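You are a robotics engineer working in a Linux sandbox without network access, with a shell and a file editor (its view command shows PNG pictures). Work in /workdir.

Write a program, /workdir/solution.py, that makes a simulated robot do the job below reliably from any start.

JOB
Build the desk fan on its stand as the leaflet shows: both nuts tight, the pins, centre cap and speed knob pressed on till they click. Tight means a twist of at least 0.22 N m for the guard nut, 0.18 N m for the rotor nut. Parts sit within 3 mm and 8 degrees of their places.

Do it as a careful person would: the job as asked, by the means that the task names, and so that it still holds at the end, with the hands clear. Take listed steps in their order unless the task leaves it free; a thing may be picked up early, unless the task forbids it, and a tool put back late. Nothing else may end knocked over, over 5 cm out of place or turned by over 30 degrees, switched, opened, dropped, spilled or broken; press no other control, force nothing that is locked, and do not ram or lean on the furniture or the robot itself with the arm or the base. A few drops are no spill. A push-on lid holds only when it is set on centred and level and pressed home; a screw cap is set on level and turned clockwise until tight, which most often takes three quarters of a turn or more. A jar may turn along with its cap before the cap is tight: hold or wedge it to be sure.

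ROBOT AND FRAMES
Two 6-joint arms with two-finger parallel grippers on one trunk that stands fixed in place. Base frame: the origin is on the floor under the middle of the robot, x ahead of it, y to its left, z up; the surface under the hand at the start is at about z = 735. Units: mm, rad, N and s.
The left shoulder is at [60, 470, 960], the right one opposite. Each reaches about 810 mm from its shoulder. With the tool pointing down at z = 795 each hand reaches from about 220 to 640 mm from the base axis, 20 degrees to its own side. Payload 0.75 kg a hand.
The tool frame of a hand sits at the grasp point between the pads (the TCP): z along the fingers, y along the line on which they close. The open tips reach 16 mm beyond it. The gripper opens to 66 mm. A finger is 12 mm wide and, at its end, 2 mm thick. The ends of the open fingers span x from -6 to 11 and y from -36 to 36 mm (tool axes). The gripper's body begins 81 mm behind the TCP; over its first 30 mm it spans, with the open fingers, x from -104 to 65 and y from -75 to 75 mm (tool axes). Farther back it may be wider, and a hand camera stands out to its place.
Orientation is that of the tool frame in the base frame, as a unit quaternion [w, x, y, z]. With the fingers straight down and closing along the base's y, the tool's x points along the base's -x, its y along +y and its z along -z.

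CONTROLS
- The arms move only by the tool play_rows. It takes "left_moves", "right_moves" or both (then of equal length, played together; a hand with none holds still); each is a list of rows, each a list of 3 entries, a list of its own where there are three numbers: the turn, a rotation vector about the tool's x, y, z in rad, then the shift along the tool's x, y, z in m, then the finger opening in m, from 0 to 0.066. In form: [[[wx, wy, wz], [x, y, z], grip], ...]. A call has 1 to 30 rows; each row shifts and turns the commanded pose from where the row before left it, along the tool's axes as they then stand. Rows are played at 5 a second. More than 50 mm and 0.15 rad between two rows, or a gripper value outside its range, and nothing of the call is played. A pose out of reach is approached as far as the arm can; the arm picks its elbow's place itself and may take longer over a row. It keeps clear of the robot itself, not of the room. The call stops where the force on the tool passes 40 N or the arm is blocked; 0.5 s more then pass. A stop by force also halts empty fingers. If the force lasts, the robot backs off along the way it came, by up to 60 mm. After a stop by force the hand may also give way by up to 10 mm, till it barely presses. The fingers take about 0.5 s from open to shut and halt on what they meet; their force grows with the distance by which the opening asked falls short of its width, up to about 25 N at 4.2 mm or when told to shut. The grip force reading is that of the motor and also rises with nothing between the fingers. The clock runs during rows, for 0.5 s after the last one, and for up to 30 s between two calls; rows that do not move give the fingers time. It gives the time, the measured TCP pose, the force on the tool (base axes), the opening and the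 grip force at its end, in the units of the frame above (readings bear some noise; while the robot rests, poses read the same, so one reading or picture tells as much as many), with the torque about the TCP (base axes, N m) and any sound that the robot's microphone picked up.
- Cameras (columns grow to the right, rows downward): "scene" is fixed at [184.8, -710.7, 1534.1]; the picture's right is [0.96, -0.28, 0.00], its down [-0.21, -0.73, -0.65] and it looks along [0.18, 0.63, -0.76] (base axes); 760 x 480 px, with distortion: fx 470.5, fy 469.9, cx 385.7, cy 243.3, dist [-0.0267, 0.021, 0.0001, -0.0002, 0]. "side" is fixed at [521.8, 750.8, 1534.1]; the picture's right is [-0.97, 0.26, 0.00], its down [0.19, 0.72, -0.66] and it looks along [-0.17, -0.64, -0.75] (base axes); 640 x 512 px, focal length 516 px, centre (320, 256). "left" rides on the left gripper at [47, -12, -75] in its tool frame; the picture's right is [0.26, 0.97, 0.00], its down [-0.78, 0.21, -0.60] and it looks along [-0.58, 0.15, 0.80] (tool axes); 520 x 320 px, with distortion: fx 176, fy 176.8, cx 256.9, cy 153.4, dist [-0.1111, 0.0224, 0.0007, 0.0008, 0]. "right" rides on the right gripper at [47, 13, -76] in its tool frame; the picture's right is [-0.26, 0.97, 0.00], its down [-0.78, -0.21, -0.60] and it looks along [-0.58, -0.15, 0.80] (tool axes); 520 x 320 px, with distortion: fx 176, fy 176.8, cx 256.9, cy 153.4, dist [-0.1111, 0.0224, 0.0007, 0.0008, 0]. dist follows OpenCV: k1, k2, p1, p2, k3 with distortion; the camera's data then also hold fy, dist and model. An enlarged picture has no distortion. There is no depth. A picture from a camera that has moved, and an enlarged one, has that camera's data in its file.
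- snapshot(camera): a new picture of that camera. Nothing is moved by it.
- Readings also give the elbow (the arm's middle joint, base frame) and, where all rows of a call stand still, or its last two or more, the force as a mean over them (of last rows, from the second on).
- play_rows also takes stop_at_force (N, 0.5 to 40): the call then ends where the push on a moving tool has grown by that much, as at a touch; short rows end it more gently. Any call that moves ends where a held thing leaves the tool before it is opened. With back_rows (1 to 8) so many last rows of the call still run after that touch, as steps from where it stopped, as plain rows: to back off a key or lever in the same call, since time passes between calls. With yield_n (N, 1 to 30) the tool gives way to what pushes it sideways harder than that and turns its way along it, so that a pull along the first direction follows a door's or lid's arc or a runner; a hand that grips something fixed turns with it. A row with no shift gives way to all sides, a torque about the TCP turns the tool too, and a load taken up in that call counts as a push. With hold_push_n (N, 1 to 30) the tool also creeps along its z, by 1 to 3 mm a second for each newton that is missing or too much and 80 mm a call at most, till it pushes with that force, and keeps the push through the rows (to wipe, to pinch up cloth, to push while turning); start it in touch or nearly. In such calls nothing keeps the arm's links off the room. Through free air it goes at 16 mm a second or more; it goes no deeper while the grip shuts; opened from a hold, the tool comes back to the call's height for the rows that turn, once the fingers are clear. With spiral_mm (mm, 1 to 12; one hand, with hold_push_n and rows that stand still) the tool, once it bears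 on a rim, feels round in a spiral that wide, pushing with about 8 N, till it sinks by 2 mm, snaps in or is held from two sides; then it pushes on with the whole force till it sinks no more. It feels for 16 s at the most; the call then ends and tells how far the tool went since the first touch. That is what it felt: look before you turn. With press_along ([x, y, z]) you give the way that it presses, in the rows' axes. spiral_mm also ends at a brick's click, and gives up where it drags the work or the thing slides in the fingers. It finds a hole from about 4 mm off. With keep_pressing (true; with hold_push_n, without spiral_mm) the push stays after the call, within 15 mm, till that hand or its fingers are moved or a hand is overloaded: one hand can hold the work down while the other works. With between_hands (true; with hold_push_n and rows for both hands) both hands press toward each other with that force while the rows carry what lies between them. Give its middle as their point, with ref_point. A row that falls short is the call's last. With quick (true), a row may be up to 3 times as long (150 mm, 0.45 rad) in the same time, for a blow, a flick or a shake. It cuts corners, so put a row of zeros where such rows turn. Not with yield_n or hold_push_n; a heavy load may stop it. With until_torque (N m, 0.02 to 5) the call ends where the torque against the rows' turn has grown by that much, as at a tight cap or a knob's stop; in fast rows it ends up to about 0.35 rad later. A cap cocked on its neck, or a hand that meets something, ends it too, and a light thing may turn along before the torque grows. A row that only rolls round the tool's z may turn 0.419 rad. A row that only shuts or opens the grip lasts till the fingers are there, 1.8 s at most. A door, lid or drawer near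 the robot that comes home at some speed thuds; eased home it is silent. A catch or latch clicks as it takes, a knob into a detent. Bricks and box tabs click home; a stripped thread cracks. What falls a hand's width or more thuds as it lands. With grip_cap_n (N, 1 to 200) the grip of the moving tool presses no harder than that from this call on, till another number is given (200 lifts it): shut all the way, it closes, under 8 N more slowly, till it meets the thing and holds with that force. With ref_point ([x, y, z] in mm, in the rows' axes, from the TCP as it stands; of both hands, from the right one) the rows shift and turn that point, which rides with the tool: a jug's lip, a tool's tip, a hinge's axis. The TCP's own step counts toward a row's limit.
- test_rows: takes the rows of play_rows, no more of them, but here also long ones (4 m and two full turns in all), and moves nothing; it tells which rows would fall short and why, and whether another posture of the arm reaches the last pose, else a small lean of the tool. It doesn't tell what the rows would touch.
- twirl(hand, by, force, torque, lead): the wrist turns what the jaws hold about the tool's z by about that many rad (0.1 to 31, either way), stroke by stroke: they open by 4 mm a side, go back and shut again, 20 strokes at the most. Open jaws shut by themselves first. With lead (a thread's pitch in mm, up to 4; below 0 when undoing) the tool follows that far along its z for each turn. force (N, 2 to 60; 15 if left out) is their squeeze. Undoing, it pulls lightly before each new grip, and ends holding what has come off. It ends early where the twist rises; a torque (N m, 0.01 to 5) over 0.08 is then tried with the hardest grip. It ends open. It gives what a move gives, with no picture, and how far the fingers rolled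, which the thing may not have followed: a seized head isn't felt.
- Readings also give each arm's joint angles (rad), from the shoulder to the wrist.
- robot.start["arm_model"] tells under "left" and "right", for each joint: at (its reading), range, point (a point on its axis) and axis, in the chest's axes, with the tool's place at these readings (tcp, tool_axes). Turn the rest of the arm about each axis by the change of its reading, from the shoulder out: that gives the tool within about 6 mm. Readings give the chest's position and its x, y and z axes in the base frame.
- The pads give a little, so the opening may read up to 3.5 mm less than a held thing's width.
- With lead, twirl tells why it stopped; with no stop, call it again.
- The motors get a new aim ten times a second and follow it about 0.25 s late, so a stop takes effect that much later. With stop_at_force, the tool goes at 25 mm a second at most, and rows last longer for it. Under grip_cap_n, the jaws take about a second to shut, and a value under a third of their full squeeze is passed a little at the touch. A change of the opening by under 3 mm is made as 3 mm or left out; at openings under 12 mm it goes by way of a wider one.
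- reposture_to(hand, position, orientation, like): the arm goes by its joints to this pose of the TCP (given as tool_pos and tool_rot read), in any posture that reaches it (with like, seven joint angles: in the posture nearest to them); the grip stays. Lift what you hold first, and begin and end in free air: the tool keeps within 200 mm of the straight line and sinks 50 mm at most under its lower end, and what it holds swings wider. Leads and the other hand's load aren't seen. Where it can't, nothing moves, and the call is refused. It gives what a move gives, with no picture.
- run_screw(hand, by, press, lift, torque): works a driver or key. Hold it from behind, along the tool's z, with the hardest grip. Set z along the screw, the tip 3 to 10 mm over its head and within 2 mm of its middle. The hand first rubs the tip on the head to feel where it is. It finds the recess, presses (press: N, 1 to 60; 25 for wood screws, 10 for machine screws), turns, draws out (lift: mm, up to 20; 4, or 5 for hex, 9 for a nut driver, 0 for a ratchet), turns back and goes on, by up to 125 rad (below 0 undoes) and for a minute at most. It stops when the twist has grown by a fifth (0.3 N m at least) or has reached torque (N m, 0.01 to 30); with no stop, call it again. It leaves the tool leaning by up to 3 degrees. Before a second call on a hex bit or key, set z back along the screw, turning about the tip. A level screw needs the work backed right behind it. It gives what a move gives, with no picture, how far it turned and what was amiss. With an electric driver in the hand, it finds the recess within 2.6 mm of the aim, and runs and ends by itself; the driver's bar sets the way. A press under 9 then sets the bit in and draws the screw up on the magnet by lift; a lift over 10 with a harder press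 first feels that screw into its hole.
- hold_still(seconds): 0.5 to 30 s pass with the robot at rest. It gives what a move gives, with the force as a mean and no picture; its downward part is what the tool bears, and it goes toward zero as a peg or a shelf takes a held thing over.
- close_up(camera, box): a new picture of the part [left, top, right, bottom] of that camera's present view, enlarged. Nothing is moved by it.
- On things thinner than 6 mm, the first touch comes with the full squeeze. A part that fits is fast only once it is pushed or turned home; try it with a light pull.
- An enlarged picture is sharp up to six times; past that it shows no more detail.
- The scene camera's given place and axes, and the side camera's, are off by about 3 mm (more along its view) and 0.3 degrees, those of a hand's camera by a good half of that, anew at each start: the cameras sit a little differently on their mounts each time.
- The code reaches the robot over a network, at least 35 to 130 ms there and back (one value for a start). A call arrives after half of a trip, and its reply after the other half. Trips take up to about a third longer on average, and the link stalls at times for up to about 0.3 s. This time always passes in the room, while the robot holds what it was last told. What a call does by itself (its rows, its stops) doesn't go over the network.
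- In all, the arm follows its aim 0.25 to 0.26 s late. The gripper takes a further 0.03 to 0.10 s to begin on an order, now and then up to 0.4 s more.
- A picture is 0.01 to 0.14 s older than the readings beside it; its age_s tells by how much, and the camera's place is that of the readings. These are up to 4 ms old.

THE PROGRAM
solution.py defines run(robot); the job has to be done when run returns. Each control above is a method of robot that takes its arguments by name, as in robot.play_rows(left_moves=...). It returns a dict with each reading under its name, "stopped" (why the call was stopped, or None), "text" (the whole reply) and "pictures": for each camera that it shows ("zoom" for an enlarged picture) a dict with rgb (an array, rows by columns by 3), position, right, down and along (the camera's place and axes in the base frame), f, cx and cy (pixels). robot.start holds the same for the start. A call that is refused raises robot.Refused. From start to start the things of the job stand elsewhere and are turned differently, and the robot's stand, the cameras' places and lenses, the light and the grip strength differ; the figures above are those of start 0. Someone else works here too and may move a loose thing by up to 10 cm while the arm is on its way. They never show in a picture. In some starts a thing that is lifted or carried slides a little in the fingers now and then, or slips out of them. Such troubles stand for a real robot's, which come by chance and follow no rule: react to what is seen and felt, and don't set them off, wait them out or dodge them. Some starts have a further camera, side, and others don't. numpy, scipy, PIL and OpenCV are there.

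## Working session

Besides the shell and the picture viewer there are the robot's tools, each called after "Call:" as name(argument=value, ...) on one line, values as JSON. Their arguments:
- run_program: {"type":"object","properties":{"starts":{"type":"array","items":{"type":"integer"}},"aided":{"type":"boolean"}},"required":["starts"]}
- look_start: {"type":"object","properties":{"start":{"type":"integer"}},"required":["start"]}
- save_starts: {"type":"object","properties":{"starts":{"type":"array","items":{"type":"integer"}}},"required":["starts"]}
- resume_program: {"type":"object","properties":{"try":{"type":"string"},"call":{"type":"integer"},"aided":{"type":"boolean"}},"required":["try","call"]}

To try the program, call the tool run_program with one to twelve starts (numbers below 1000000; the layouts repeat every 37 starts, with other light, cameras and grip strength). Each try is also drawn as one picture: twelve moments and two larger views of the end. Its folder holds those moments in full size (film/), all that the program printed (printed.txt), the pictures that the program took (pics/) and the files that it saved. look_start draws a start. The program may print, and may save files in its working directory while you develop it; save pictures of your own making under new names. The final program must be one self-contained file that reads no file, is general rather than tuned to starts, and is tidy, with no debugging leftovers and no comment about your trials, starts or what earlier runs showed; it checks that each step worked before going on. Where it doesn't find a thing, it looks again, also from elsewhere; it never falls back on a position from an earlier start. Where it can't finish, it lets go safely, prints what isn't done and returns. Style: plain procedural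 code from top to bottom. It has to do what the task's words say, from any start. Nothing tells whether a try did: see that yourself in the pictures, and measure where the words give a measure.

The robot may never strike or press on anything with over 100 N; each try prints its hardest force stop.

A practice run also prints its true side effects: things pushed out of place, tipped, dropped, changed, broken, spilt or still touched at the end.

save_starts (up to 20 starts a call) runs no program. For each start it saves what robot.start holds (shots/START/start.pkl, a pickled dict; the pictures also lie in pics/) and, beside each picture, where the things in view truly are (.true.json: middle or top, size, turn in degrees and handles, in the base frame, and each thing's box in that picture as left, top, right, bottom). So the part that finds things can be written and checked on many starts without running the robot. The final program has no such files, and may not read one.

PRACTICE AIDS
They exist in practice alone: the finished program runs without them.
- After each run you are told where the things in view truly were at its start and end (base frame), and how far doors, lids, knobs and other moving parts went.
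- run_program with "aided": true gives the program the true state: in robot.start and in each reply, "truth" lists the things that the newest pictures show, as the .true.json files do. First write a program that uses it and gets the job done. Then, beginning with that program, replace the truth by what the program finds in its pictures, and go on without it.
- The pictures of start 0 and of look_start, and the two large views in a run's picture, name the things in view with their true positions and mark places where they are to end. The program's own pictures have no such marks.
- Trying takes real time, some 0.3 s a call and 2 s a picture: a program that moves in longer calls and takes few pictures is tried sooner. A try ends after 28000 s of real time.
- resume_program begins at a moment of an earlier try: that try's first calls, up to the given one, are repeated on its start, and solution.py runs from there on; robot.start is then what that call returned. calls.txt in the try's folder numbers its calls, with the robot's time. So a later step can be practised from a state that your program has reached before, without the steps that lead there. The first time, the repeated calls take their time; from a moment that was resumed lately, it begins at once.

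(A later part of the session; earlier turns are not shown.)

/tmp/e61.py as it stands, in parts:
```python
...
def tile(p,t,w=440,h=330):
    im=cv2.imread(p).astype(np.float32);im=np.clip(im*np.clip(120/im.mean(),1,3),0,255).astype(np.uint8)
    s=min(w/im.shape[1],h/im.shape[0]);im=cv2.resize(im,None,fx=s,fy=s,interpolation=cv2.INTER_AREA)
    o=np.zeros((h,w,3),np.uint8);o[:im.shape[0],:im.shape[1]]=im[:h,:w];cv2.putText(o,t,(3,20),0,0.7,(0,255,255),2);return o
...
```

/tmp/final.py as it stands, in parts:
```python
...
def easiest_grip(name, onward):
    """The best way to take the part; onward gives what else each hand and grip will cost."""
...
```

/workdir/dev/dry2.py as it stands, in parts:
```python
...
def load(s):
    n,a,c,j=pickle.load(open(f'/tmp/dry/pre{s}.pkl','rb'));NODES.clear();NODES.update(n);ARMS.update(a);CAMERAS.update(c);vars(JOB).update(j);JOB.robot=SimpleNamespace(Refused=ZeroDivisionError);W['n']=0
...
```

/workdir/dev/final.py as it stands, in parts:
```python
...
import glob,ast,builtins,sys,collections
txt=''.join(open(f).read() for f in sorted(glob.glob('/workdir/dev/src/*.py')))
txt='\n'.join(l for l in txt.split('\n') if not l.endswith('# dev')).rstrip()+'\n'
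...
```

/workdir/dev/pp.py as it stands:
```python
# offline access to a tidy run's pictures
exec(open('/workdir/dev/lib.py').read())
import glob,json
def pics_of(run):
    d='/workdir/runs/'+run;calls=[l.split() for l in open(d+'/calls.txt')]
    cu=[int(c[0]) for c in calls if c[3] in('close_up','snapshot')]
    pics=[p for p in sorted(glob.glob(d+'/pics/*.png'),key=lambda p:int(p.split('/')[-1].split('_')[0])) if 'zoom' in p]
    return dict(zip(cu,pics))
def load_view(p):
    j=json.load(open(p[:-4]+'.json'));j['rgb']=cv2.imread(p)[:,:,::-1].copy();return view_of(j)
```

```bash
cd /workdir && export OMP_NUM_THREADS=1 && python dev/final.py && cp solution.py dev/solution_067.py && cp -r dev/src dev/src_067 && diff dev/solution_061.py solution.py; rm -rf runs/06[2-6]_start45/pics; df -h . | tail -1
```

```text
unused ['run']
unused in straighten_front_guard {'grips'}
2576 lines
1015a1016,1020
> def fixed_views(name):
>     """Enlarged pictures of the part and what is near it, from the fixed cameras that have it in view."""
>     return filter(None, (zoom(camera, corners_of(name), 15) for camera in fixed_cameras()))
> 
> 
1747a1753
>     hand = way["hand"]
1749,1750c1755,1758
<     slide_to(way["hand"], raised(where(way["hand"]), 28), 7, rest=1)
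<     check_load(way["hand"], name)
---
>     if NODES[name]["kind"] == "pin" and lean_of(where(name)) < 45 * DEG:  # it has to leave its lug lengthwise
>         slide_to(hand, moved(where(hand), 9 * where(name)[:3, 2]), 3)
>     slide_to(hand, raised(where(hand), 28), 7, rest=1)
>     check_load(hand, name)
2077c2085
<     guard = [name for name in mounted() if name in GUARDS][-1:]
---
>     guard = [name for name in GUARDS if name in mounted()][-1:]
2198a2207,2241
> def front_guard_turn():
>     """Looks how far the front guard is turned against the rear one. Gives 0 if too little of it is in sight."""
>     name = "front guard"
>     seat, turns = fan_for(name) @ nearest_seat(name), [(0.58, 0)]
>     for view in fixed_views(name):
>         screen = screen_for(name, view)
>         for yaw in range(-24, 25, 4):
>             found = fit(shape_of(name), seat @ upright(yaw=yaw * DEG), spread(2, (0.5, 0.5, 2)), [view], screen)
>             turn = yaw_of(inv(seat) @ found["pose"])
>             if found["count"] > 150:
>                 turns.append((found["match"] - 0.2 * abs(turn), turn))
>     return max(turns)[1]
> 
> 
> def check_lugs(name):
>     """Till the first pin is home the front guard can turn, and then that pin would pass through one lug only."""
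>     if name == "pin 1" and not JOB.clicks and abs(front_guard_turn()) > 2.6 * DEG:
>         raise Trouble("the front guard has turned")
> 
> 
> def search_lug(name):
>     """A pin that has not reached the lower lug may lean in the upper one, to any side. Looks for it there."""
>     hole = raised(fan_for("pin") @ nearest_seat(name), -3)
>     poses = [hole @ frame(R=about_z(turn * PI / 6) @ about_y(lean * DEG)) @ upright(z=10)
>              for turn in range(12) for lean in (10, 20, 30)]
>     for view in fixed_views(name):
>         screen = screen_for(name, view)
>         fits = [fit(shape_of(name), X, spread(1.2, 4), [view], screen) for X in (where(name), raised(hole, 7), *poses)]
>         worth = np.array([(found["match"] - 0.5) * found["count"] for found in fits])
>         best = fits[worth.argmax()]
>         if best["match"] > 0.75 and worth.max() > max(1.6 * worth[0], 7):
>             put_node(name, "front guard", inv(where("front guard")) @ best["pose"], spread(1.5, 5))
>             return hang(name, None)
> 
> 
2233a2277
>     check_lugs(name)
2244a2289
>     check_lugs(name)
2473a2519,2534
> def straighten_front_guard(pin):
>     """Puts the front guard on anew if it has turned. If the pin is on the fan, it has to go back to the table first."""
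>     name, turn = "front guard", front_guard_turn()
>     if abs(turn) < 1.7 * DEG:
>         return
>     hang(pin, None)
>     put_node(name, "rear guard", raised(nearest_seat(name), -SEATS["rear guard"]) @ upright(yaw=turn), spread(1, 0.7))
>     if not is_on_table(pin):
>         search_lug(pin)
>         take(pin, easiest_grip(pin, lambda grips: 0))
>         raise Trouble(f"the {name} has turned")
>     hang(name, None)
>     attempt(carry_out, name)
>     JOB.brought = None
> 
> 
2480a2542,2543
>     if name == "pin 1" and "front guard" not in mounted():
>         raise Trouble("the front guard has come off")
2492a2556,2559
>     if name == "pin 1":
>         straighten_front_guard(name)
>     if name in names_of("pin") and not is_on_table(name):
>         search_lug(name)
/dev/vda        252G   17G   65G  21% /
```

```bash
cd /workdir && export OMP_NUM_THREADS=1 && python - <<'EOF'
import sys
sys.path.insert(0,'/workdir/dev'); from ed import *
sub('90','easiest_grip(pin, lambda grips: 0)','easiest_grip(pin, is_leaning)')
EOF
python dev/final.py && cp solution.py dev/solution_067.py && rm -rf dev/src_067 && cp -r dev/src dev/src_067
```

```text
unused ['run']
2576 lines
```

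Call:
run_program(starts=[1118,1156,1198,1236,1279,1320,1359,1397,1436,1474,1513,1551])

```text
start 1118: the program ran to its end; ended at 1424 s after 1656 calls; force stops 0; side effects: none; picture: runs/067_start1118/film.png
truly, at the start (base frame, mm): fan stand middle [601.0, 117.0, 818.0], turned 82.0 degrees; rear guard middle [611.0, 363.0, 757.0], turned -179.0 degrees; brass spacer middle [491.0, 426.0, 740.0], turned -102.0 degrees; rotor hub middle [418.0, 283.0, 744.0], turned -119.0 degrees; fan blade middle [319.0, -33.0, 748.0], turned 82.0 degrees; fan blade middle [609.0, -68.0, 748.0], turned 32.0 degrees; fan blade middle [392.0, -243.0, 748.0], turned -126.0 degrees; fan blade middle [408.0, -90.0, 748.0], turned -160.0 degrees; hub cover middle [364.0, 469.0, 742.0], turned -10.0 degrees; front guard middle [631.0, -227.0, 768.0], turned -87.0 degrees; guard nut middle [434.0, 176.0, 741.0], turned -67.0 degrees; rotor nut middle [338.0, 148.0, 745.0], turned 122.0 degrees; guard pin middle [478.0, -443.0, 742.0], turned -161.0 degrees; guard pin middle [489.0, -246.0, 742.0], turned 147.0 degrees; guard pin middle [323.0, -112.0, 742.0], turned 91.0 degrees; guard pin middle [394.0, -330.0, 742.0], turned 59.0 degrees
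truly, at the end (base frame, mm): fan stand middle [411.0, 118.0, 818.0], turned 65.0 degrees; rear guard middle [380.0, 132.0, 852.0], turned 155.0 degrees; brass spacer middle [379.0, 133.0, 851.0], turned -141.0 degrees; rotor hub middle [379.0, 133.0, 865.0], turned -119.0 degrees; fan blade middle [405.0, 171.0, 873.0], turned 63.0 degrees; fan blade middle [341.0, 158.0, 873.0], turned 153.0 degrees; fan blade middle [354.0, 95.0, 873.0], turned -118.0 degrees; fan blade middle [417.0, 107.0, 873.0], turned -28.0 degrees; hub cover middle [379.0, 132.0, 881.0], turned -68.0 degrees; front guard middle [380.0, 132.0, 904.0], turned -25.0 degrees; guard nut middle [379.0, 133.0, 839.0], turned -79.0 degrees; rotor nut middle [379.0, 133.0, 899.0], turned 96.0 degrees; guard pin middle [414.0, 38.0, 880.0], turned -85.0 degrees; guard pin middle [474.0, 167.0, 880.0], turned 23.0 degrees; guard pin middle [345.0, 226.0, 880.0], turned 109.0 degrees; guard pin middle [286.0, 98.0, 881.0], turned -122.0 degrees
The fan is built.

start 1156: the program ran to its end; ended at 1573 s after 1725 calls; force stops 0; side effects: none; picture: runs/067_start1156/film.png
truly, at the start (base frame, mm): fan stand middle [535.0, 23.0, 818.0], turned -13.0 degrees; rear guard middle [673.0, 284.0, 757.0], turned -176.0 degrees; brass spacer middle [409.0, -67.0, 740.0], turned -65.0 degrees; rotor hub middle [490.0, 313.0, 744.0], turned 31.0 degrees; fan blade middle [385.0, 1.0, 748.0], turned -19.0 degrees; fan blade middle [356.0, -301.0, 748.0], turned -21.0 degrees; fan blade middle [644.0, -409.0, 748.0], turned 1.0 degrees; fan blade middle [437.0, -217.0, 748.0], turned -114.0 degrees; hub cover middle [467.0, 218.0, 742.0], turned 153.0 degrees; front guard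 middle [599.0, -250.0, 768.0], turned -87.0 degrees; guard nut middle [401.0, 76.0, 741.0], turned 97.0 degrees; rotor nut middle [448.0, 410.0, 745.0], turned 32.0 degrees; guard pin middle [382.0, -121.0, 742.0], turned -51.0 degrees; guard pin middle [440.0, -277.0, 742.0], turned 2.0 degrees; guard pin middle [318.0, -380.0, 742.0], turned 106.0 degrees; guard pin middle [427.0, -332.0, 742.0], turned -113.0 degrees
truly, at the end (base frame, mm): fan stand middle [400.0, 134.0, 818.0], turned 67.0 degrees; rear guard middle [368.0, 147.0, 852.0], turned 66.0 degrees; brass spacer middle [368.0, 147.0, 851.0], turned -58.0 degrees; rotor hub middle [368.0, 147.0, 865.0], turned -27.0 degrees; fan blade middle [329.0, 172.0, 873.0], turned 154.0 degrees; fan blade middle [406.0, 123.0, 873.0], turned -26.0 degrees; fan blade middle [393.0, 186.0, 873.0], turned 64.0 degrees; fan blade middle [342.0, 109.0, 873.0], turned -118.0 degrees; hub cover middle [367.0, 148.0, 881.0], turned 123.0 degrees; front guard middle [369.0, 147.0, 904.0], turned -114.0 degrees; guard nut middle [368.0, 147.0, 839.0], turned 99.0 degrees; rotor nut middle [368.0, 147.0, 899.0], turned -20.0 degrees; guard pin middle [332.0, 240.0, 881.0], turned 44.0 degrees; guard pin middle [461.0, 183.0, 881.0], turned 9.0 degrees; guard pin middle [275.0, 111.0, 880.0], turned -127.0 degrees; guard pin middle [404.0, 54.0, 880.0], turned -84.0 degrees
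The fan is built.

start 1198: the program ran to its end; ended at 1518 s after 1632 calls; force stops 0; side effects: none; picture: runs/067_start1198/film.png
truly, at the start (base frame, mm): fan stand middle [435.0, -72.0, 818.0], turned -169.0 degrees; rear guard middle [526.0, 201.0, 757.0], turned -90.0 degrees; brass spacer middle [346.0, 127.0, 740.0], turned -104.0 degrees; rotor hub middle [294.0, -119.0, 744.0], turned 173.0 degrees; fan blade middle [303.0, -264.0, 748.0], turned -90.0 degrees; fan blade middle [579.0, -115.0, 748.0], turned -3.0 degrees; fan blade middle [249.0, -371.0, 748.0], turned 118.0 degrees; fan blade middle [578.0, -432.0, 748.0], turned -33.0 degrees; hub cover middle [448.0, 376.0, 742.0], turned 18.0 degrees; front guard middle [485.0, -290.0, 768.0], turned -90.0 degrees; guard nut middle [297.0, 56.0, 741.0], turned -83.0 degrees; rotor nut middle [304.0, 116.0, 745.0], turned -3.0 degrees; guard pin middle [430.0, -465.0, 742.0], turned 138.0 degrees; guard pin middle [234.0, -230.0, 742.0], turned 158.0 degrees; guard pin middle [230.0, -143.0, 742.0], turned -105.0 degrees; guard pin middle [329.0, -380.0, 742.0], turned 49.0 degrees
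truly, at the end (base frame, mm): fan stand middle [315.0, -86.0, 818.0], turned 30.0 degrees; rear guard middle [298.0, -56.0, 852.0], turned -61.0 degrees; brass spacer middle [297.0, -56.0, 851.0], turned -7.0 degrees; rotor hub middle [298.0, -56.0, 865.0], turned -153.0 degrees; fan blade middle [255.0, -73.0, 873.0], turned -152.0 degrees; fan blade middle [313.0, -99.0, 873.0], turned -64.0 degrees; fan blade middle [281.0, -13.0, 873.0], turned 118.0 degrees; fan blade middle [340.0, -39.0, 873.0], turned 28.0 degrees; hub cover middle [297.0, -56.0, 881.0], turned 8.0 degrees; front guard middle [297.0, -55.0, 904.0], turned -61.0 degrees; guard nut middle [298.0, -56.0, 839.0], turned -99.0 degrees; rotor nut middle [298.0, -56.0, 899.0], turned 46.0 degrees; guard pin middle [271.0, -153.0, 881.0], turned -91.0 degrees; guard pin middle [325.0, 40.0, 880.0], turned 34.0 degrees; guard pin middle [201.0, -29.0, 880.0], turned 126.0 degrees; guard pin middle [394.0, -83.0, 880.0], turned -47.0 degrees
The fan is built.

start 1236: the program ran to its end; ended at 1562 s after 1731 calls; force stops 0; side effects: none; picture: runs/067_start1236/film.png
truly, at the start (base frame, mm): fan stand middle [585.0, 85.0, 818.0], turned -89.0 degrees; rear guard middle [628.0, 308.0, 757.0], turned -171.0 degrees; brass spacer middle [461.0, 235.0, 740.0], turned -13.0 degrees; rotor hub middle [370.0, 303.0, 744.0], turned -51.0 degrees; fan blade middle [409.0, -54.0, 748.0], turned -43.0 degrees; fan blade middle [345.0, 94.0, 748.0], turned 76.0 degrees; fan blade middle [356.0, -213.0, 748.0], turned 39.0 degrees; fan blade middle [438.0, -191.0, 748.0], turned -93.0 degrees; hub cover middle [555.0, 541.0, 742.0], turned -166.0 degrees; front guard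 middle [587.0, -154.0, 768.0], turned -92.0 degrees; guard nut middle [360.0, 465.0, 741.0], turned -11.0 degrees; rotor nut middle [703.0, 451.0, 745.0], turned 61.0 degrees; guard pin middle [331.0, -339.0, 742.0], turned -96.0 degrees; guard pin middle [413.0, 50.0, 742.0], turned -179.0 degrees; guard pin middle [396.0, 14.0, 742.0], turned -88.0 degrees; guard pin middle [450.0, 16.0, 742.0], turned -166.0 degrees
truly, at the end (base frame, mm): fan stand middle [400.0, 109.0, 818.0], turned -20.0 degrees; rear guard middle [412.0, 141.0, 852.0], turned 160.0 degrees; brass spacer middle [412.0, 141.0, 851.0], turned 27.0 degrees; rotor hub middle [413.0, 142.0, 865.0], turned 66.0 degrees; fan blade middle [452.0, 118.0, 873.0], turned -24.0 degrees; fan blade middle [373.0, 165.0, 873.0], turned 155.0 degrees; fan blade middle [436.0, 181.0, 873.0], turned 66.0 degrees; fan blade middle [389.0, 102.0, 873.0], turned -115.0 degrees; hub cover middle [412.0, 142.0, 881.0], turned 135.0 degrees; front guard middle [412.0, 142.0, 904.0], turned -110.0 degrees; guard nut middle [412.0, 142.0, 839.0], turned -60.0 degrees; rotor nut middle [412.0, 142.0, 899.0], turned 56.0 degrees; guard pin middle [454.0, 51.0, 880.0], turned -95.0 degrees; guard pin middle [321.0, 99.0, 880.0], turned -39.0 degrees; guard pin middle [502.0, 184.0, 880.0], turned 29.0 degrees; guard pin middle [369.0, 232.0, 880.0], turned 139.0 degrees
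The fan is built.

start 1279: the program ran to its end; ended at 1454 s after 1648 calls; force stops 0; side effects: none; picture: runs/067_start1279/film.png
truly, at the start (base frame, mm): fan stand middle [612.0, -93.0, 818.0], turned -4.0 degrees; rear guard middle [573.0, 169.0, 757.0], turned 48.0 degrees; brass spacer middle [351.0, 1.0, 740.0], turned 50.0 degrees; rotor hub middle [356.0, 312.0, 744.0], turned 164.0 degrees; fan blade middle [354.0, -513.0, 748.0], turned -83.0 degrees; fan blade middle [272.0, -126.0, 748.0], turned -53.0 degrees; fan blade middle [298.0, -234.0, 748.0], turned -82.0 degrees; fan blade middle [513.0, -248.0, 748.0], turned -95.0 degrees; hub cover middle [359.0, 86.0, 742.0], turned 0.0 degrees; front guard middle [664.0, -329.0, 768.0], turned 102.0 degrees; guard nut middle [327.0, 398.0, 741.0], turned -20.0 degrees; rotor nut middle [333.0, 164.0, 745.0], turned 134.0 degrees; guard pin middle [341.0, -379.0, 742.0], turned -10.0 degrees; guard pin middle [400.0, -254.0, 742.0], turned -173.0 degrees; guard pin middle [478.0, -373.0, 742.0], turned 8.0 degrees; guard pin middle [444.0, -142.0, 742.0], turned -9.0 degrees
truly, at the end (base frame, mm): fan stand middle [369.0, -77.0, 818.0], turned -80.0 degrees; rear guard middle [404.0, -72.0, 852.0], turned 10.0 degrees; brass spacer middle [404.0, -71.0, 851.0], turned 0.0 degrees; rotor hub middle [404.0, -71.0, 865.0], turned -174.0 degrees; fan blade middle [450.0, -71.0, 873.0], turned 6.0 degrees; fan blade middle [404.0, -117.0, 873.0], turned -84.0 degrees; fan blade middle [358.0, -72.0, 873.0], turned -172.0 degrees; fan blade middle [402.0, -25.0, 873.0], turned 97.0 degrees; hub cover middle [404.0, -71.0, 881.0], turned 42.0 degrees; front guard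 middle [404.0, -72.0, 904.0], turned 100.0 degrees; guard nut middle [404.0, -71.0, 839.0], turned 42.0 degrees; rotor nut middle [404.0, -71.0, 899.0], turned 40.0 degrees; guard pin middle [321.0, -15.0, 880.0], turned 173.0 degrees; guard pin middle [486.0, -128.0, 880.0], turned -67.0 degrees; guard pin middle [460.0, 11.0, 880.0], turned 76.0 degrees; guard pin middle [347.0, -154.0, 880.0], turned -88.0 degrees
The fan is built.

start 1320: the program ran to its end; ended at 1482 s after 1694 calls; force stops 0; side effects: none; picture: runs/067_start1320/film.png
truly, at the start (base frame, mm): fan stand middle [520.0, 95.0, 818.0], turned -90.0 degrees; rear guard middle [550.0, 353.0, 757.0], turned 82.0 degrees; brass spacer middle [369.0, -27.0, 740.0], turned 97.0 degrees; rotor hub middle [363.0, 335.0, 744.0], turned -146.0 degrees; fan blade middle [369.0, -98.0, 748.0], turned -97.0 degrees; fan blade middle [436.0, -57.0, 748.0], turned -90.0 degrees; fan blade middle [360.0, 39.0, 748.0], turned 154.0 degrees; fan blade middle [433.0, -150.0, 748.0], turned -90.0 degrees; hub cover middle [370.0, 435.0, 742.0], turned -172.0 degrees; front guard middle [595.0, -105.0, 768.0], turned -114.0 degrees; guard nut middle [359.0, 171.0, 741.0], turned 7.0 degrees; rotor nut middle [443.0, 506.0, 745.0], turned 4.0 degrees; guard pin middle [346.0, -231.0, 742.0], turned -11.0 degrees; guard pin middle [687.0, -272.0, 742.0], turned 116.0 degrees; guard pin middle [326.0, -164.0, 742.0], turned 105.0 degrees; guard pin middle [538.0, -300.0, 742.0], turned 104.0 degrees
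truly, at the end (base frame, mm): fan stand middle [367.0, 187.0, 818.0], turned 155.0 degrees; rear guard middle [353.0, 155.0, 852.0], turned 65.0 degrees; brass spacer middle [353.0, 155.0, 851.0], turned 131.0 degrees; rotor hub middle [352.0, 156.0, 865.0], turned 151.0 degrees; fan blade middle [391.0, 130.0, 873.0], turned -28.0 degrees; fan blade middle [326.0, 118.0, 873.0], turned -119.0 degrees; fan blade middle [378.0, 193.0, 873.0], turned 61.0 degrees; fan blade middle [315.0, 182.0, 873.0], turned 151.0 degrees; hub cover middle [353.0, 156.0, 881.0], turned 116.0 degrees; front guard middle [353.0, 156.0, 904.0], turned -115.0 degrees; guard nut middle [352.0, 156.0, 839.0], turned -49.0 degrees; rotor nut middle [352.0, 156.0, 899.0], turned -75.0 degrees; guard pin middle [319.0, 249.0, 880.0], turned 100.0 degrees; guard pin middle [447.0, 189.0, 881.0], turned 57.0 degrees; guard pin middle [387.0, 61.0, 880.0], turned -86.0 degrees; guard pin middle [259.0, 121.0, 880.0], turned -127.0 degrees
The fan is built.

start 1359: the program ran to its end; ended at 1519 s after 1665 calls; force stops 0; side effects: none; picture: runs/067_start1359/film.png
truly, at the start (base frame, mm): fan stand middle [498.0, -19.0, 818.0], turned 3.0 degrees; rear guard middle [696.0, 362.0, 757.0], turned -27.0 degrees; brass spacer middle [293.0, 344.0, 740.0], turned -124.0 degrees; rotor hub middle [510.0, 383.0, 744.0], turned -144.0 degrees; fan blade middle [325.0, 51.0, 748.0], turned 18.0 degrees; fan blade middle [324.0, -241.0, 748.0], turned -92.0 degrees; fan blade middle [270.0, -106.0, 748.0], turned -106.0 degrees; fan blade middle [622.0, 106.0, 748.0], turned 7.0 degrees; hub cover middle [478.0, 282.0, 742.0], turned 93.0 degrees; front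 guard middle [578.0, -259.0, 768.0], turned 101.0 degrees; guard nut middle [348.0, 140.0, 741.0], turned 97.0 degrees; rotor nut middle [352.0, 462.0, 745.0], turned -73.0 degrees; guard pin middle [370.0, -181.0, 742.0], turned -28.0 degrees; guard pin middle [425.0, -158.0, 742.0], turned -56.0 degrees; guard pin middle [393.0, 7.0, 742.0], turned -131.0 degrees; guard pin middle [309.0, -388.0, 742.0], turned 156.0 degrees
truly, at the end (base frame, mm): fan stand middle [372.0, 98.0, 818.0], turned -10.0 degrees; rear guard middle [377.0, 133.0, 852.0], turned -99.0 degrees; brass spacer middle [378.0, 132.0, 851.0], turned -4.0 degrees; rotor hub middle [378.0, 133.0, 865.0], turned 166.0 degrees; fan blade middle [335.0, 149.0, 873.0], turned 166.0 degrees; fan blade middle [361.0, 90.0, 873.0], turned -105.0 degrees; fan blade middle [393.0, 176.0, 873.0], turned 76.0 degrees; fan blade middle [421.0, 117.0, 873.0], turned -15.0 degrees; hub cover middle [378.0, 133.0, 881.0], turned 0.0 degrees; front guard middle [377.0, 132.0, 904.0], turned 171.0 degrees; guard nut middle [378.0, 133.0, 839.0], turned 62.0 degrees; rotor nut middle [378.0, 133.0, 899.0], turned -140.0 degrees; guard pin middle [296.0, 74.0, 881.0], turned -142.0 degrees; guard pin middle [458.0, 191.0, 881.0], turned 41.0 degrees; guard pin middle [319.0, 214.0, 880.0], turned 85.0 degrees; guard pin middle [436.0, 51.0, 880.0], turned -108.0 degrees
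The fan is built.

start 1397: the program ran to its end; ended at 1625 s after 1813 calls; force stops 0; side effects: none; picture: runs/067_start1397/film.png
truly, at the start (base frame, mm): fan stand middle [591.0, -153.0, 818.0], turned 103.0 degrees; rear guard middle [582.0, 107.0, 757.0], turned -84.0 degrees; brass spacer middle [344.0, -191.0, 740.0], turned -68.0 degrees; rotor hub middle [293.0, 17.0, 744.0], turned 166.0 degrees; fan blade middle [273.0, -329.0, 748.0], turned 91.0 degrees; fan blade middle [429.0, -227.0, 748.0], turned 116.0 degrees; fan blade middle [344.0, -127.0, 748.0], turned -148.0 degrees; fan blade middle [373.0, -316.0, 748.0], turned -7.0 degrees; hub cover middle [334.0, 176.0, 742.0], turned 5.0 degrees; front guard middle [573.0, -383.0, 768.0], turned -83.0 degrees; guard nut middle [413.0, -33.0, 741.0], turned -10.0 degrees; rotor nut middle [294.0, 282.0, 745.0], turned -154.0 degrees; guard pin middle [327.0, -372.0, 742.0], turned 30.0 degrees; guard pin middle [423.0, -491.0, 742.0], turned 155.0 degrees; guard pin middle [377.0, -480.0, 742.0], turned 16.0 degrees; guard pin middle [498.0, -549.0, 742.0], turned -150.0 degrees
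truly, at the end (base frame, mm): fan stand middle [395.0, -119.0, 818.0], turned -174.0 degrees; rear guard middle [399.0, -153.0, 852.0], turned -83.0 degrees; brass spacer middle [398.0, -154.0, 851.0], turned -121.0 degrees; rotor hub middle [399.0, -153.0, 865.0], turned -178.0 degrees; fan blade middle [353.0, -150.0, 873.0], turned -179.0 degrees; fan blade middle [401.0, -107.0, 873.0], turned 93.0 degrees; fan blade middle [395.0, -199.0, 873.0], turned -89.0 degrees; fan blade middle [445.0, -156.0, 873.0], turned 3.0 degrees; hub cover middle [398.0, -153.0, 881.0], turned -23.0 degrees; front guard middle [399.0, -153.0, 904.0], turned -83.0 degrees; guard nut middle [399.0, -153.0, 839.0], turned -34.0 degrees; rotor nut middle [399.0, -153.0, 899.0], turned 136.0 degrees; guard pin middle [477.0, -215.0, 880.0], turned -68.0 degrees; guard pin middle [321.0, -91.0, 880.0], turned 169.0 degrees; guard pin middle [461.0, -74.0, 881.0], turned 101.0 degrees; guard pin middle [337.0, -231.0, 880.0], turned -111.0 degrees
The fan is built.

start 1436: the program ran to its end; ended at 1688 s after 1873 calls; force stops 0; side effects: none; picture: runs/067_start1436/film.png
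truly, at the start (base frame, mm): fan stand middle [470.0, -5.0, 818.0], turned -90.0 degrees; rear guard middle [572.0, 201.0, 757.0], turned 161.0 degrees; brass spacer middle [480.0, -139.0, 740.0], turned -77.0 degrees; rotor hub middle [570.0, 390.0, 744.0], turned 49.0 degrees; fan blade middle [400.0, -196.0, 748.0], turned 168.0 degrees; fan blade middle [623.0, -154.0, 748.0], turned 60.0 degrees; fan blade middle [296.0, -255.0, 748.0], turned -85.0 degrees; fan blade middle [416.0, -278.0, 748.0], turned 59.0 degrees; hub cover middle [343.0, 212.0, 742.0], turned 25.0 degrees; front guard middle [573.0, -328.0, 768.0], turned -86.0 degrees; guard nut middle [347.0, 125.0, 741.0], turned -83.0 degrees; rotor nut middle [288.0, 370.0, 745.0], turned -99.0 degrees; guard pin middle [363.0, -448.0, 742.0], turned -26.0 degrees; guard pin middle [267.0, -370.0, 742.0], turned -85.0 degrees; guard pin middle [343.0, -327.0, 742.0], turned -148.0 degrees; guard pin middle [330.0, -58.0, 742.0], turned 35.0 degrees
truly, at the end (base frame, mm): fan stand middle [333.0, 0.0, 818.0], turned 169.0 degrees; rear guard middle [327.0, -35.0, 852.0], turned 170.0 degrees; brass spacer middle [327.0, -34.0, 851.0], turned -18.0 degrees; rotor hub middle [327.0, -34.0, 865.0], turned -15.0 degrees; fan blade middle [370.0, -51.0, 873.0], turned -15.0 degrees; fan blade middle [310.0, -77.0, 873.0], turned -105.0 degrees; fan blade middle [284.0, -18.0, 873.0], turned 166.0 degrees; fan blade middle [343.0, 9.0, 873.0], turned 75.0 degrees; hub cover middle [326.0, -34.0, 881.0], turned -72.0 degrees; front guard middle [327.0, -34.0, 904.0], turned -10.0 degrees; guard nut middle [327.0, -34.0, 839.0], turned 134.0 degrees; rotor nut middle [327.0, -34.0, 899.0], turned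 100.0 degrees; guard pin middle [409.0, 22.0, 880.0], turned 64.0 degrees; guard pin middle [245.0, -92.0, 880.0], turned -109.0 degrees; guard pin middle [384.0, -117.0, 880.0], turned -159.0 degrees; guard pin middle [270.0, 47.0, 880.0], turned 28.0 degrees
The fan is built.

start 1474: the program ran to its end; ended at 1442 s after 1708 calls; force stops 0; side effects: none; picture: runs/067_start1474/film.png
truly, at the start (base frame, mm): fan stand middle [461.0, -52.0, 818.0], turned 92.0 degrees; rear guard middle [519.0, 157.0, 757.0], turned 81.0 degrees; brass spacer middle [219.0, 161.0, 740.0], turned -77.0 degrees; rotor hub middle [281.0, 80.0, 744.0], turned -100.0 degrees; fan blade middle [300.0, -14.0, 748.0], turned 73.0 degrees; fan blade middle [336.0, -208.0, 748.0], turned -177.0 degrees; fan blade middle [251.0, -244.0, 748.0], turned 131.0 degrees; fan blade middle [536.0, -456.0, 748.0], turned -1.0 degrees; hub cover middle [359.0, 159.0, 742.0], turned 90.0 degrees; front guard middle [560.0, -293.0, 768.0], turned 88.0 degrees; guard nut middle [315.0, 323.0, 741.0], turned -42.0 degrees; rotor nut middle [266.0, 156.0, 745.0], turned 32.0 degrees; guard pin middle [296.0, -314.0, 742.0], turned -109.0 degrees; guard pin middle [413.0, -376.0, 742.0], turned -88.0 degrees; guard pin middle [449.0, -159.0, 742.0], turned -151.0 degrees; guard pin middle [426.0, -229.0, 742.0], turned -48.0 degrees
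truly, at the end (base frame, mm): fan stand middle [301.0, -54.0, 818.0], turned 71.0 degrees; rear guard middle [268.0, -42.0, 852.0], turned 72.0 degrees; brass spacer middle [268.0, -42.0, 851.0], turned -10.0 degrees; rotor hub middle [268.0, -42.0, 865.0], turned -113.0 degrees; fan blade middle [290.0, -2.0, 873.0], turned 68.0 degrees; fan blade middle [227.0, -21.0, 873.0], turned 158.0 degrees; fan blade middle [246.0, -83.0, 873.0], turned -112.0 degrees; fan blade middle [308.0, -64.0, 873.0], turned -23.0 degrees; hub cover middle [268.0, -42.0, 881.0], turned 109.0 degrees; front guard middle [268.0, -43.0, 904.0], turned 162.0 degrees; guard nut middle [268.0, -42.0, 839.0], turned -89.0 degrees; rotor nut middle [268.0, -42.0, 899.0], turned -21.0 degrees; guard pin middle [179.0, -87.0, 880.0], turned -158.0 degrees; guard pin middle [313.0, -132.0, 880.0], turned -106.0 degrees; guard pin middle [357.0, 3.0, 880.0], turned 15.0 degrees; guard pin middle [223.0, 47.0, 880.0], turned 164.0 degrees
The fan is built.

start 1513: the program ran to its end; ended at 1552 s after 1746 calls; force stops 0; side effects: none; picture: runs/067_start1513/film.png
truly, at the start (base frame, mm): fan stand middle [563.0, -73.0, 818.0], turned 101.0 degrees; rear guard middle [590.0, 148.0, 757.0], turned 179.0 degrees; brass spacer middle [318.0, -83.0, 740.0], turned 117.0 degrees; rotor hub middle [285.0, 247.0, 744.0], turned 33.0 degrees; fan blade middle [304.0, -161.0, 748.0], turned -45.0 degrees; fan blade middle [393.0, -188.0, 748.0], turned -81.0 degrees; fan blade middle [305.0, -289.0, 748.0], turned -108.0 degrees; fan blade middle [425.0, -325.0, 748.0], turned -120.0 degrees; hub cover middle [433.0, 93.0, 742.0], turned -39.0 degrees; front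 guard middle [572.0, -276.0, 768.0], turned -88.0 degrees; guard nut middle [402.0, -20.0, 741.0], turned -117.0 degrees; rotor nut middle [298.0, 27.0, 745.0], turned -45.0 degrees; guard pin middle [572.0, -410.0, 742.0], turned -25.0 degrees; guard pin middle [274.0, -362.0, 742.0], turned 68.0 degrees; guard pin middle [328.0, -392.0, 742.0], turned -163.0 degrees; guard pin middle [365.0, -477.0, 742.0], turned 139.0 degrees
truly, at the end (base frame, mm): fan stand middle [411.0, -117.0, 818.0], turned 108.0 degrees; rear guard middle [377.0, -127.0, 852.0], turned 109.0 degrees; brass spacer middle [377.0, -127.0, 851.0], turned 139.0 degrees; rotor hub middle [377.0, -127.0, 865.0], turned 104.0 degrees; fan blade middle [332.0, -134.0, 873.0], turned -165.0 degrees; fan blade middle [384.0, -173.0, 873.0], turned -76.0 degrees; fan blade middle [370.0, -82.0, 873.0], turned 106.0 degrees; fan blade middle [423.0, -120.0, 873.0], turned 15.0 degrees; hub cover middle [377.0, -128.0, 881.0], turned -20.0 degrees; front guard middle [377.0, -128.0, 904.0], turned -71.0 degrees; guard nut middle [377.0, -127.0, 839.0], turned -123.0 degrees; rotor nut middle [377.0, -127.0, 899.0], turned -85.0 degrees; guard pin middle [333.0, -217.0, 880.0], turned -59.0 degrees; guard pin middle [288.0, -83.0, 880.0], turned 170.0 degrees; guard pin middle [467.0, -172.0, 880.0], turned -79.0 degrees; guard pin middle [422.0, -38.0, 880.0], turned 109.0 degrees
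The fan is built.

start 1551: the program ran to its end; ended at 1387 s after 1609 calls; force stops 0; side effects: none; picture: runs/067_start1551/film.png
truly, at the start (base frame, mm): fan stand middle [521.0, 20.0, 818.0], turned 180.0 degrees; rear guard middle [493.0, 251.0, 757.0], turned -83.0 degrees; brass spacer middle [362.0, 266.0, 740.0], turned -2.0 degrees; rotor hub middle [484.0, 442.0, 744.0], turned -173.0 degrees; fan blade middle [481.0, -135.0, 748.0], turned -111.0 degrees; fan blade middle [407.0, -103.0, 748.0], turned 81.0 degrees; fan blade middle [351.0, -461.0, 748.0], turned -2.0 degrees; fan blade middle [337.0, 32.0, 748.0], turned -9.0 degrees; hub cover middle [269.0, 346.0, 742.0], turned -75.0 degrees; front guard middle [529.0, -311.0, 768.0], turned 59.0 degrees; guard nut middle [338.0, 175.0, 741.0], turned -42.0 degrees; rotor nut middle [249.0, 440.0, 745.0], turned -85.0 degrees; guard pin middle [308.0, -150.0, 742.0], turned -159.0 degrees; guard pin middle [240.0, -244.0, 742.0], turned 14.0 degrees; guard pin middle [348.0, -297.0, 742.0], turned -87.0 degrees; guard pin middle [275.0, -93.0, 742.0], turned -47.0 degrees
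truly, at the end (base frame, mm): fan stand middle [316.0, 8.0, 818.0], turned 89.0 degrees; rear guard middle [282.0, 8.0, 852.0], turned 179.0 degrees; brass spacer middle [282.0, 9.0, 851.0], turned -64.0 degrees; rotor hub middle [281.0, 9.0, 865.0], turned 85.0 degrees; fan blade middle [273.0, -37.0, 873.0], turned -95.0 degrees; fan blade middle [327.0, 0.0, 873.0], turned -5.0 degrees; fan blade middle [236.0, 17.0, 873.0], turned 175.0 degrees; fan blade middle [290.0, 54.0, 873.0], turned 85.0 degrees; hub cover middle [282.0, 9.0, 881.0], turned -26.0 degrees; front guard middle [282.0, 8.0, 904.0], turned 89.0 degrees; guard nut middle [281.0, 9.0, 839.0], turned -73.0 degrees; rotor nut middle [281.0, 9.0, 899.0], turned -144.0 degrees; guard pin middle [210.0, -62.0, 880.0], turned 170.0 degrees; guard pin middle [352.0, -63.0, 880.0], turned -80.0 degrees; guard pin middle [353.0, 78.0, 880.0], turned 3.0 degrees; guard pin middle [212.0, 79.0, 880.0], turned -160.0 degrees
The fan is built.
```

```bash
cd /workdir && export OMP_NUM_THREADS=1 && cmp solution.py dev/solution_067.py && cmp solution.py runs/067_start1118/solution.py && echo same && sed -e 's/060_/067_/' -e 's/^S=\[[0-9,]*\]/S=[1118,1156,1198,1236,1279,1320,1359,1397,1436,1474,1513,1551]/' /tmp/e.py > /tmp/e67.py && python /tmp/e67.py
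```

```text
same
1118 2 [(5, 16), (46, 20), (201, 13), (582, 25), (640, 13), (654, 13), (687, 12), (727, 13), (741, 13), (774, 12), (816, 13), (830, 13), (860, 12), (881, 13), (895, 13), (929, 12), (1252, 14), (1292, 12), (1323, 11)]
1156 2 [(5, 16), (46, 20), (245, 13), (602, 13), (616, 13), (648, 12), (692, 13), (706, 13), (739, 12), (761, 13), (775, 13), (804, 12), (843, 13), (857, 13), (886, 12), (1261, 14), (1295, 12), (1326, 11)]
1198 2 [(5, 16), (47, 20), (248, 13), (607, 13), (621, 13), (649, 12), (676, 13), (690, 13), (718, 12), (757, 13), (771, 13), (800, 12), (823, 13), (837, 13), (865, 12), (1227, 14), (1262, 12), (1289, 11)]
1236 2 [(5, 16), (47, 20), (96, 28), (290, 27), (377, 13), (724, 13), (738, 13), (771, 12), (813, 13), (827, 13), (855, 12), (878, 13), (892, 13), (921, 12), (960, 13), (974, 13), (1008, 12), (1357, 14), (1395, 12), (1423, 11)]
1279 2 [(5, 16), (46, 20), (239, 13), (606, 13), (620, 13), (653, 12), (677, 13), (691, 13), (724, 12), (745, 13), (759, 13), (787, 12), (811, 13), (825, 13), (857, 12), (1228, 14), (1265, 12), (1293, 11)]
1320 2 [(5, 16), (47, 30), (87, 28), (293, 13), (651, 13), (665, 13), (693, 12), (717, 13), (731, 13), (759, 12), (799, 13), (813, 13), (847, 12), (870, 13), (884, 13), (913, 12), (1250, 14), (1284, 12), (1310, 11)]
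1359 2 [(5, 16), (45, 20), (240, 13), (583, 13), (597, 13), (631, 12), (654, 13), (668, 13), (703, 12), (725, 13), (739, 13), (788, 12), (826, 13), (840, 13), (872, 12), (1168, 19), (1241, 14), (1295, 12), (1321, 11)]
1397 2 [(5, 16), (47, 20), (258, 13), (653, 13), (667, 13), (695, 12), (716, 13), (730, 13), (764, 12), (785, 13), (799, 13), (831, 12), (875, 13), (889, 13), (918, 12), (1328, 14), (1362, 12), (1389, 11)]
1436 2 [(5, 16), (47, 20), (217, 13), (645, 13), (659, 13), (687, 12), (730, 13), (744, 13), (777, 12), (798, 13), (812, 13), (843, 12), (864, 13), (878, 13), (906, 12), (1261, 14), (1295, 12), (1320, 11), (1355, 12), (1386, 11)]
1474 2 [(5, 16), (47, 20), (214, 13), (615, 13), (629, 13), (663, 12), (684, 13), (698, 13), (731, 12), (769, 13), (783, 13), (813, 12), (834, 13), (848, 13), (877, 12), (1214, 14), (1249, 12), (1275, 11), (1335, 12)]
1513 2 [(5, 16), (47, 20), (327, 13), (680, 13), (694, 13), (726, 12), (747, 13), (761, 13), (795, 12), (817, 13), (831, 13), (883, 12), (904, 13), (918, 13), (946, 12), (1283, 14), (1338, 12), (1364, 11)]
1551 2 [(5, 16), (46, 20), (215, 13), (557, 13), (571, 13), (600, 12), (622, 13), (636, 13), (669, 12), (697, 13), (711, 13), (741, 12), (762, 13), (776, 13), (806, 12), (1138, 14), (1173, 12), (1207, 11)]
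```

View /workdir/view/a.png

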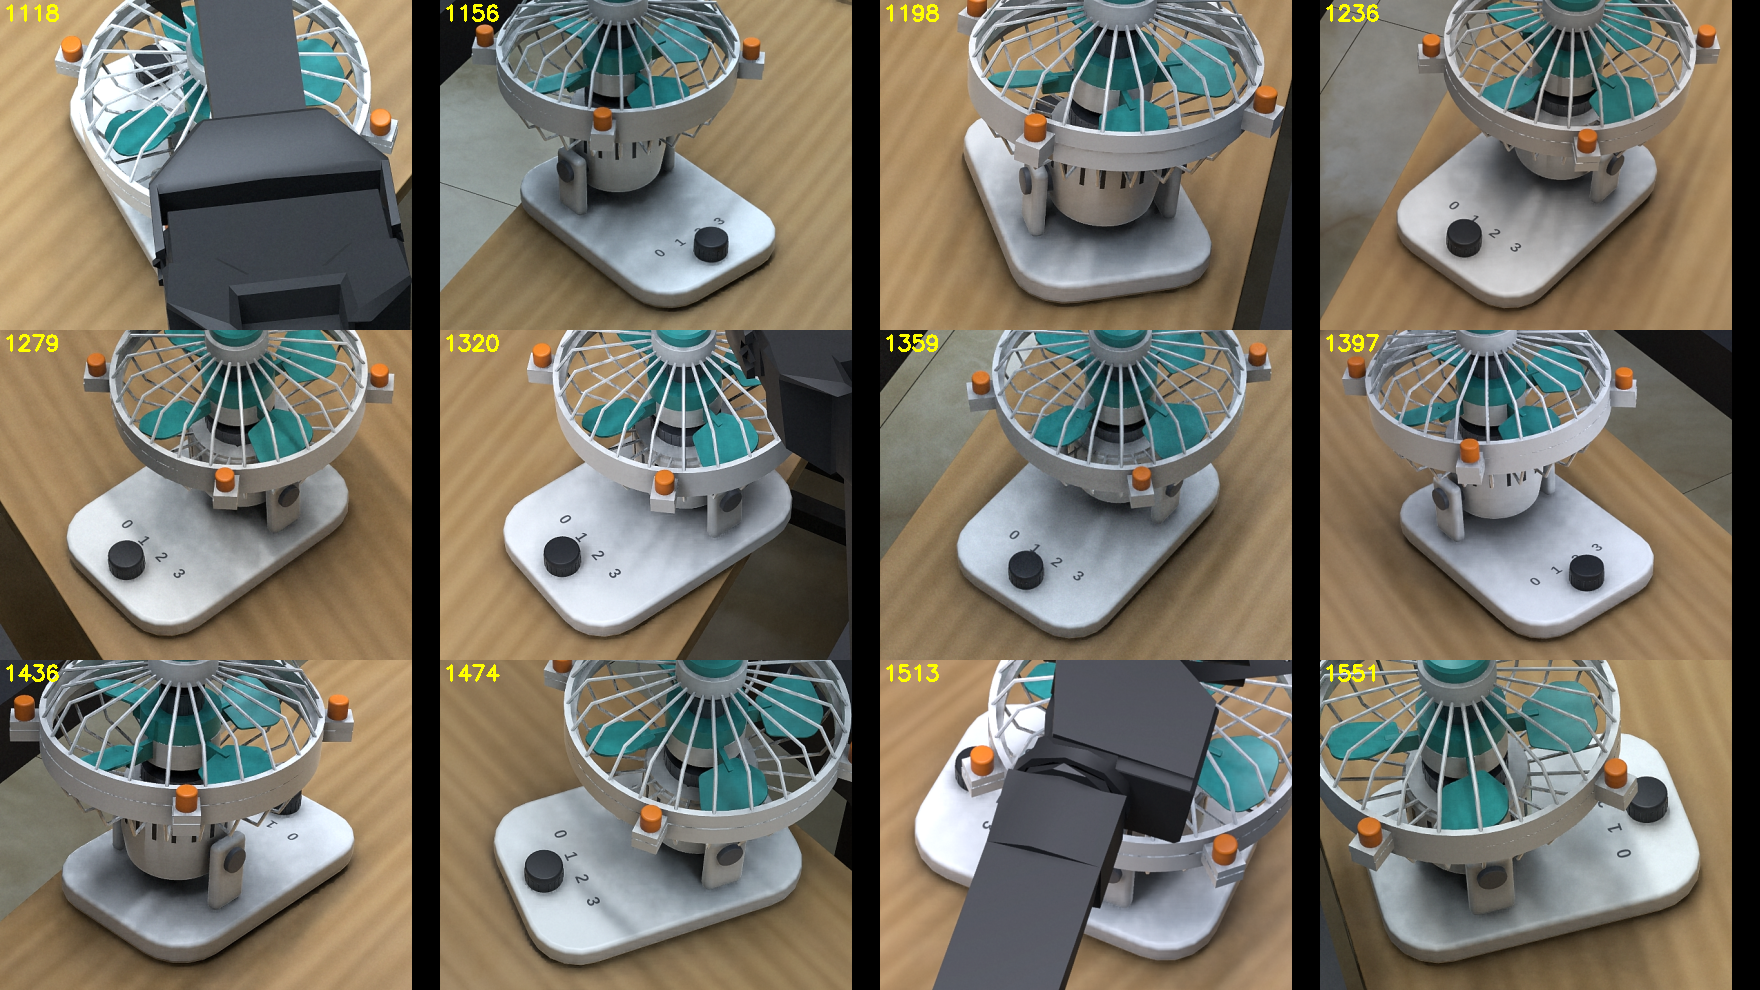

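View /workdir/view/b.png

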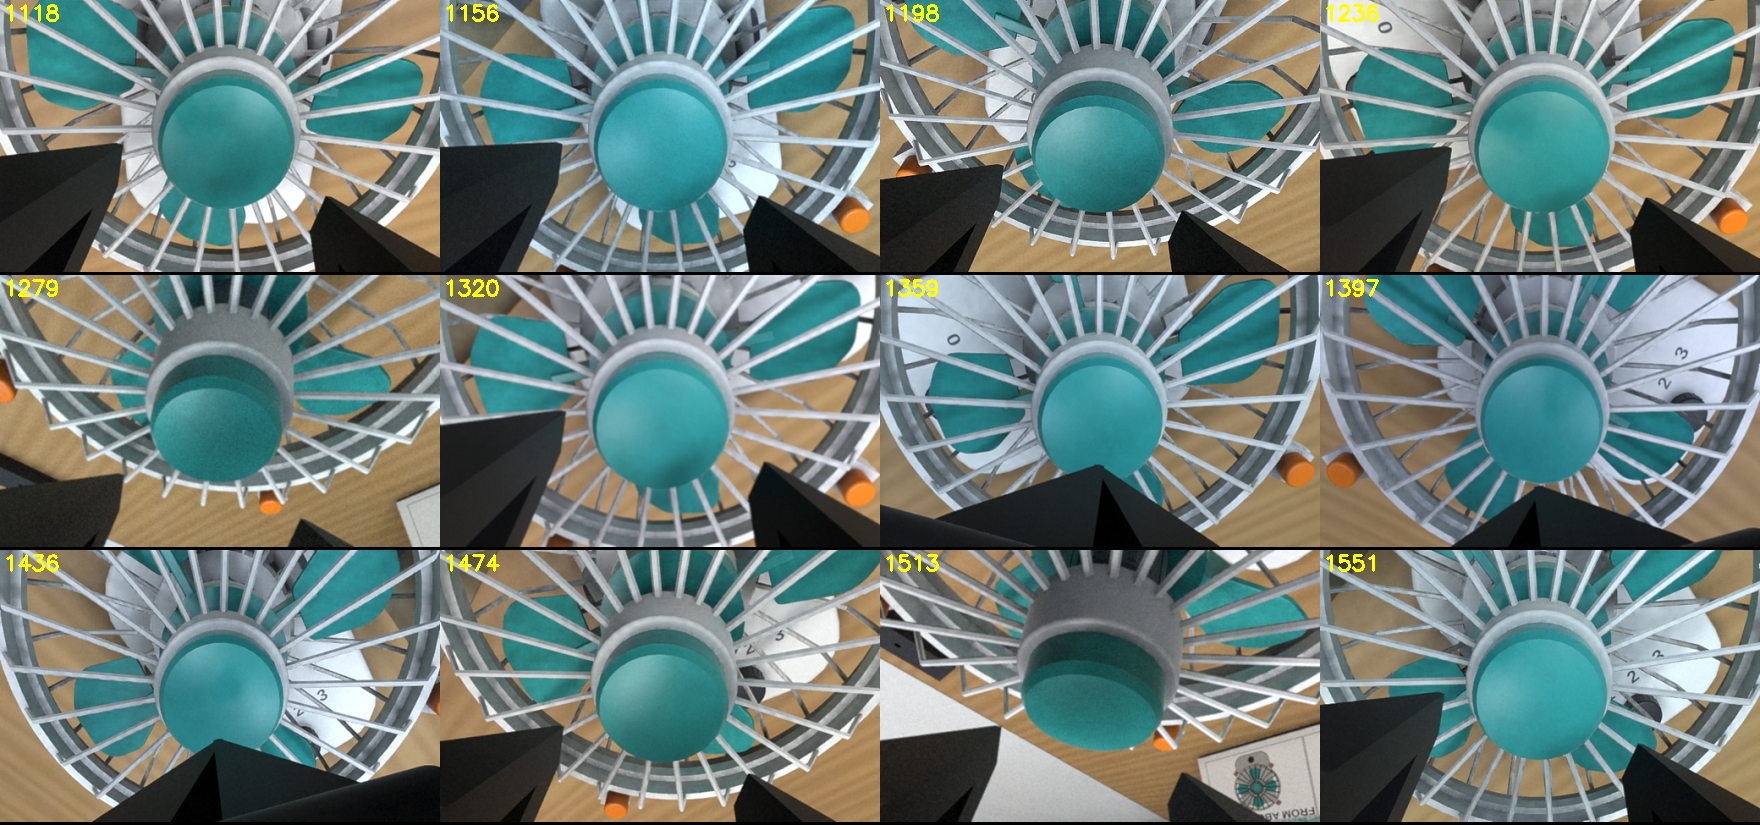

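```bash
cd /workdir && export OMP_NUM_THREADS=1 && cat > /tmp/g.py <<'EOF'
exec(open('/tmp/e67.py').read().split('for s in S:')[0])
rows=[]
for s in S:
    P=pics_of('067_start%d'%s);cs=sorted(P);hand={k:json.load(open(P[k][:-4]+'.json'))['position'][2]<1250 for k in cs}
    bursts=[[cs[0]]]
    for c in cs[1:]:
        bursts[-1].append(c) if c==bursts[-1][-1]+1 else bursts.append([c])
    R=[(b[0],len(b)) for b in bursts if b[0]>75 and len(b)>=4 and not any(hand[c] for c in b)]
    print(s,R)
    for c,n in R:
        if n==4 and c<700: continue
        H=[k for k in cs if hand[k]];pick=[k for k in H if k<c][-4:]+[k for k in H if k>c][:2]
        rows.append(np.hstack([tile(P[k],'%d c%d'%(s,k),310,195) for k in pick]+[np.zeros((195,310*(6-len(pick)),3),np.uint8)]))
cv2.imwrite('view/a.png',np.vstack(rows))
P=pics_of('067_start1198');cs=[k for k in sorted(P) if json.load(open(P[k][:-4]+'.json'))['position'][2]>1250]
cv2.imwrite('view/b.png',np.hstack([tile(P[k],'1198 c%d'%k,330,260) for k in cs[-6:]]))
EOF
python /tmp/g.py
```

```text
1118 [(582, 25)]
1156 []
1198 []
1236 [(96, 28), (290, 27)]
1279 []
1320 [(87, 28)]
1359 [(1168, 19)]
1397 []
1436 [(1320, 11), (1444, 8), (1584, 7)]
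1474 [(1335, 12)]
1513 []
1551 []
```

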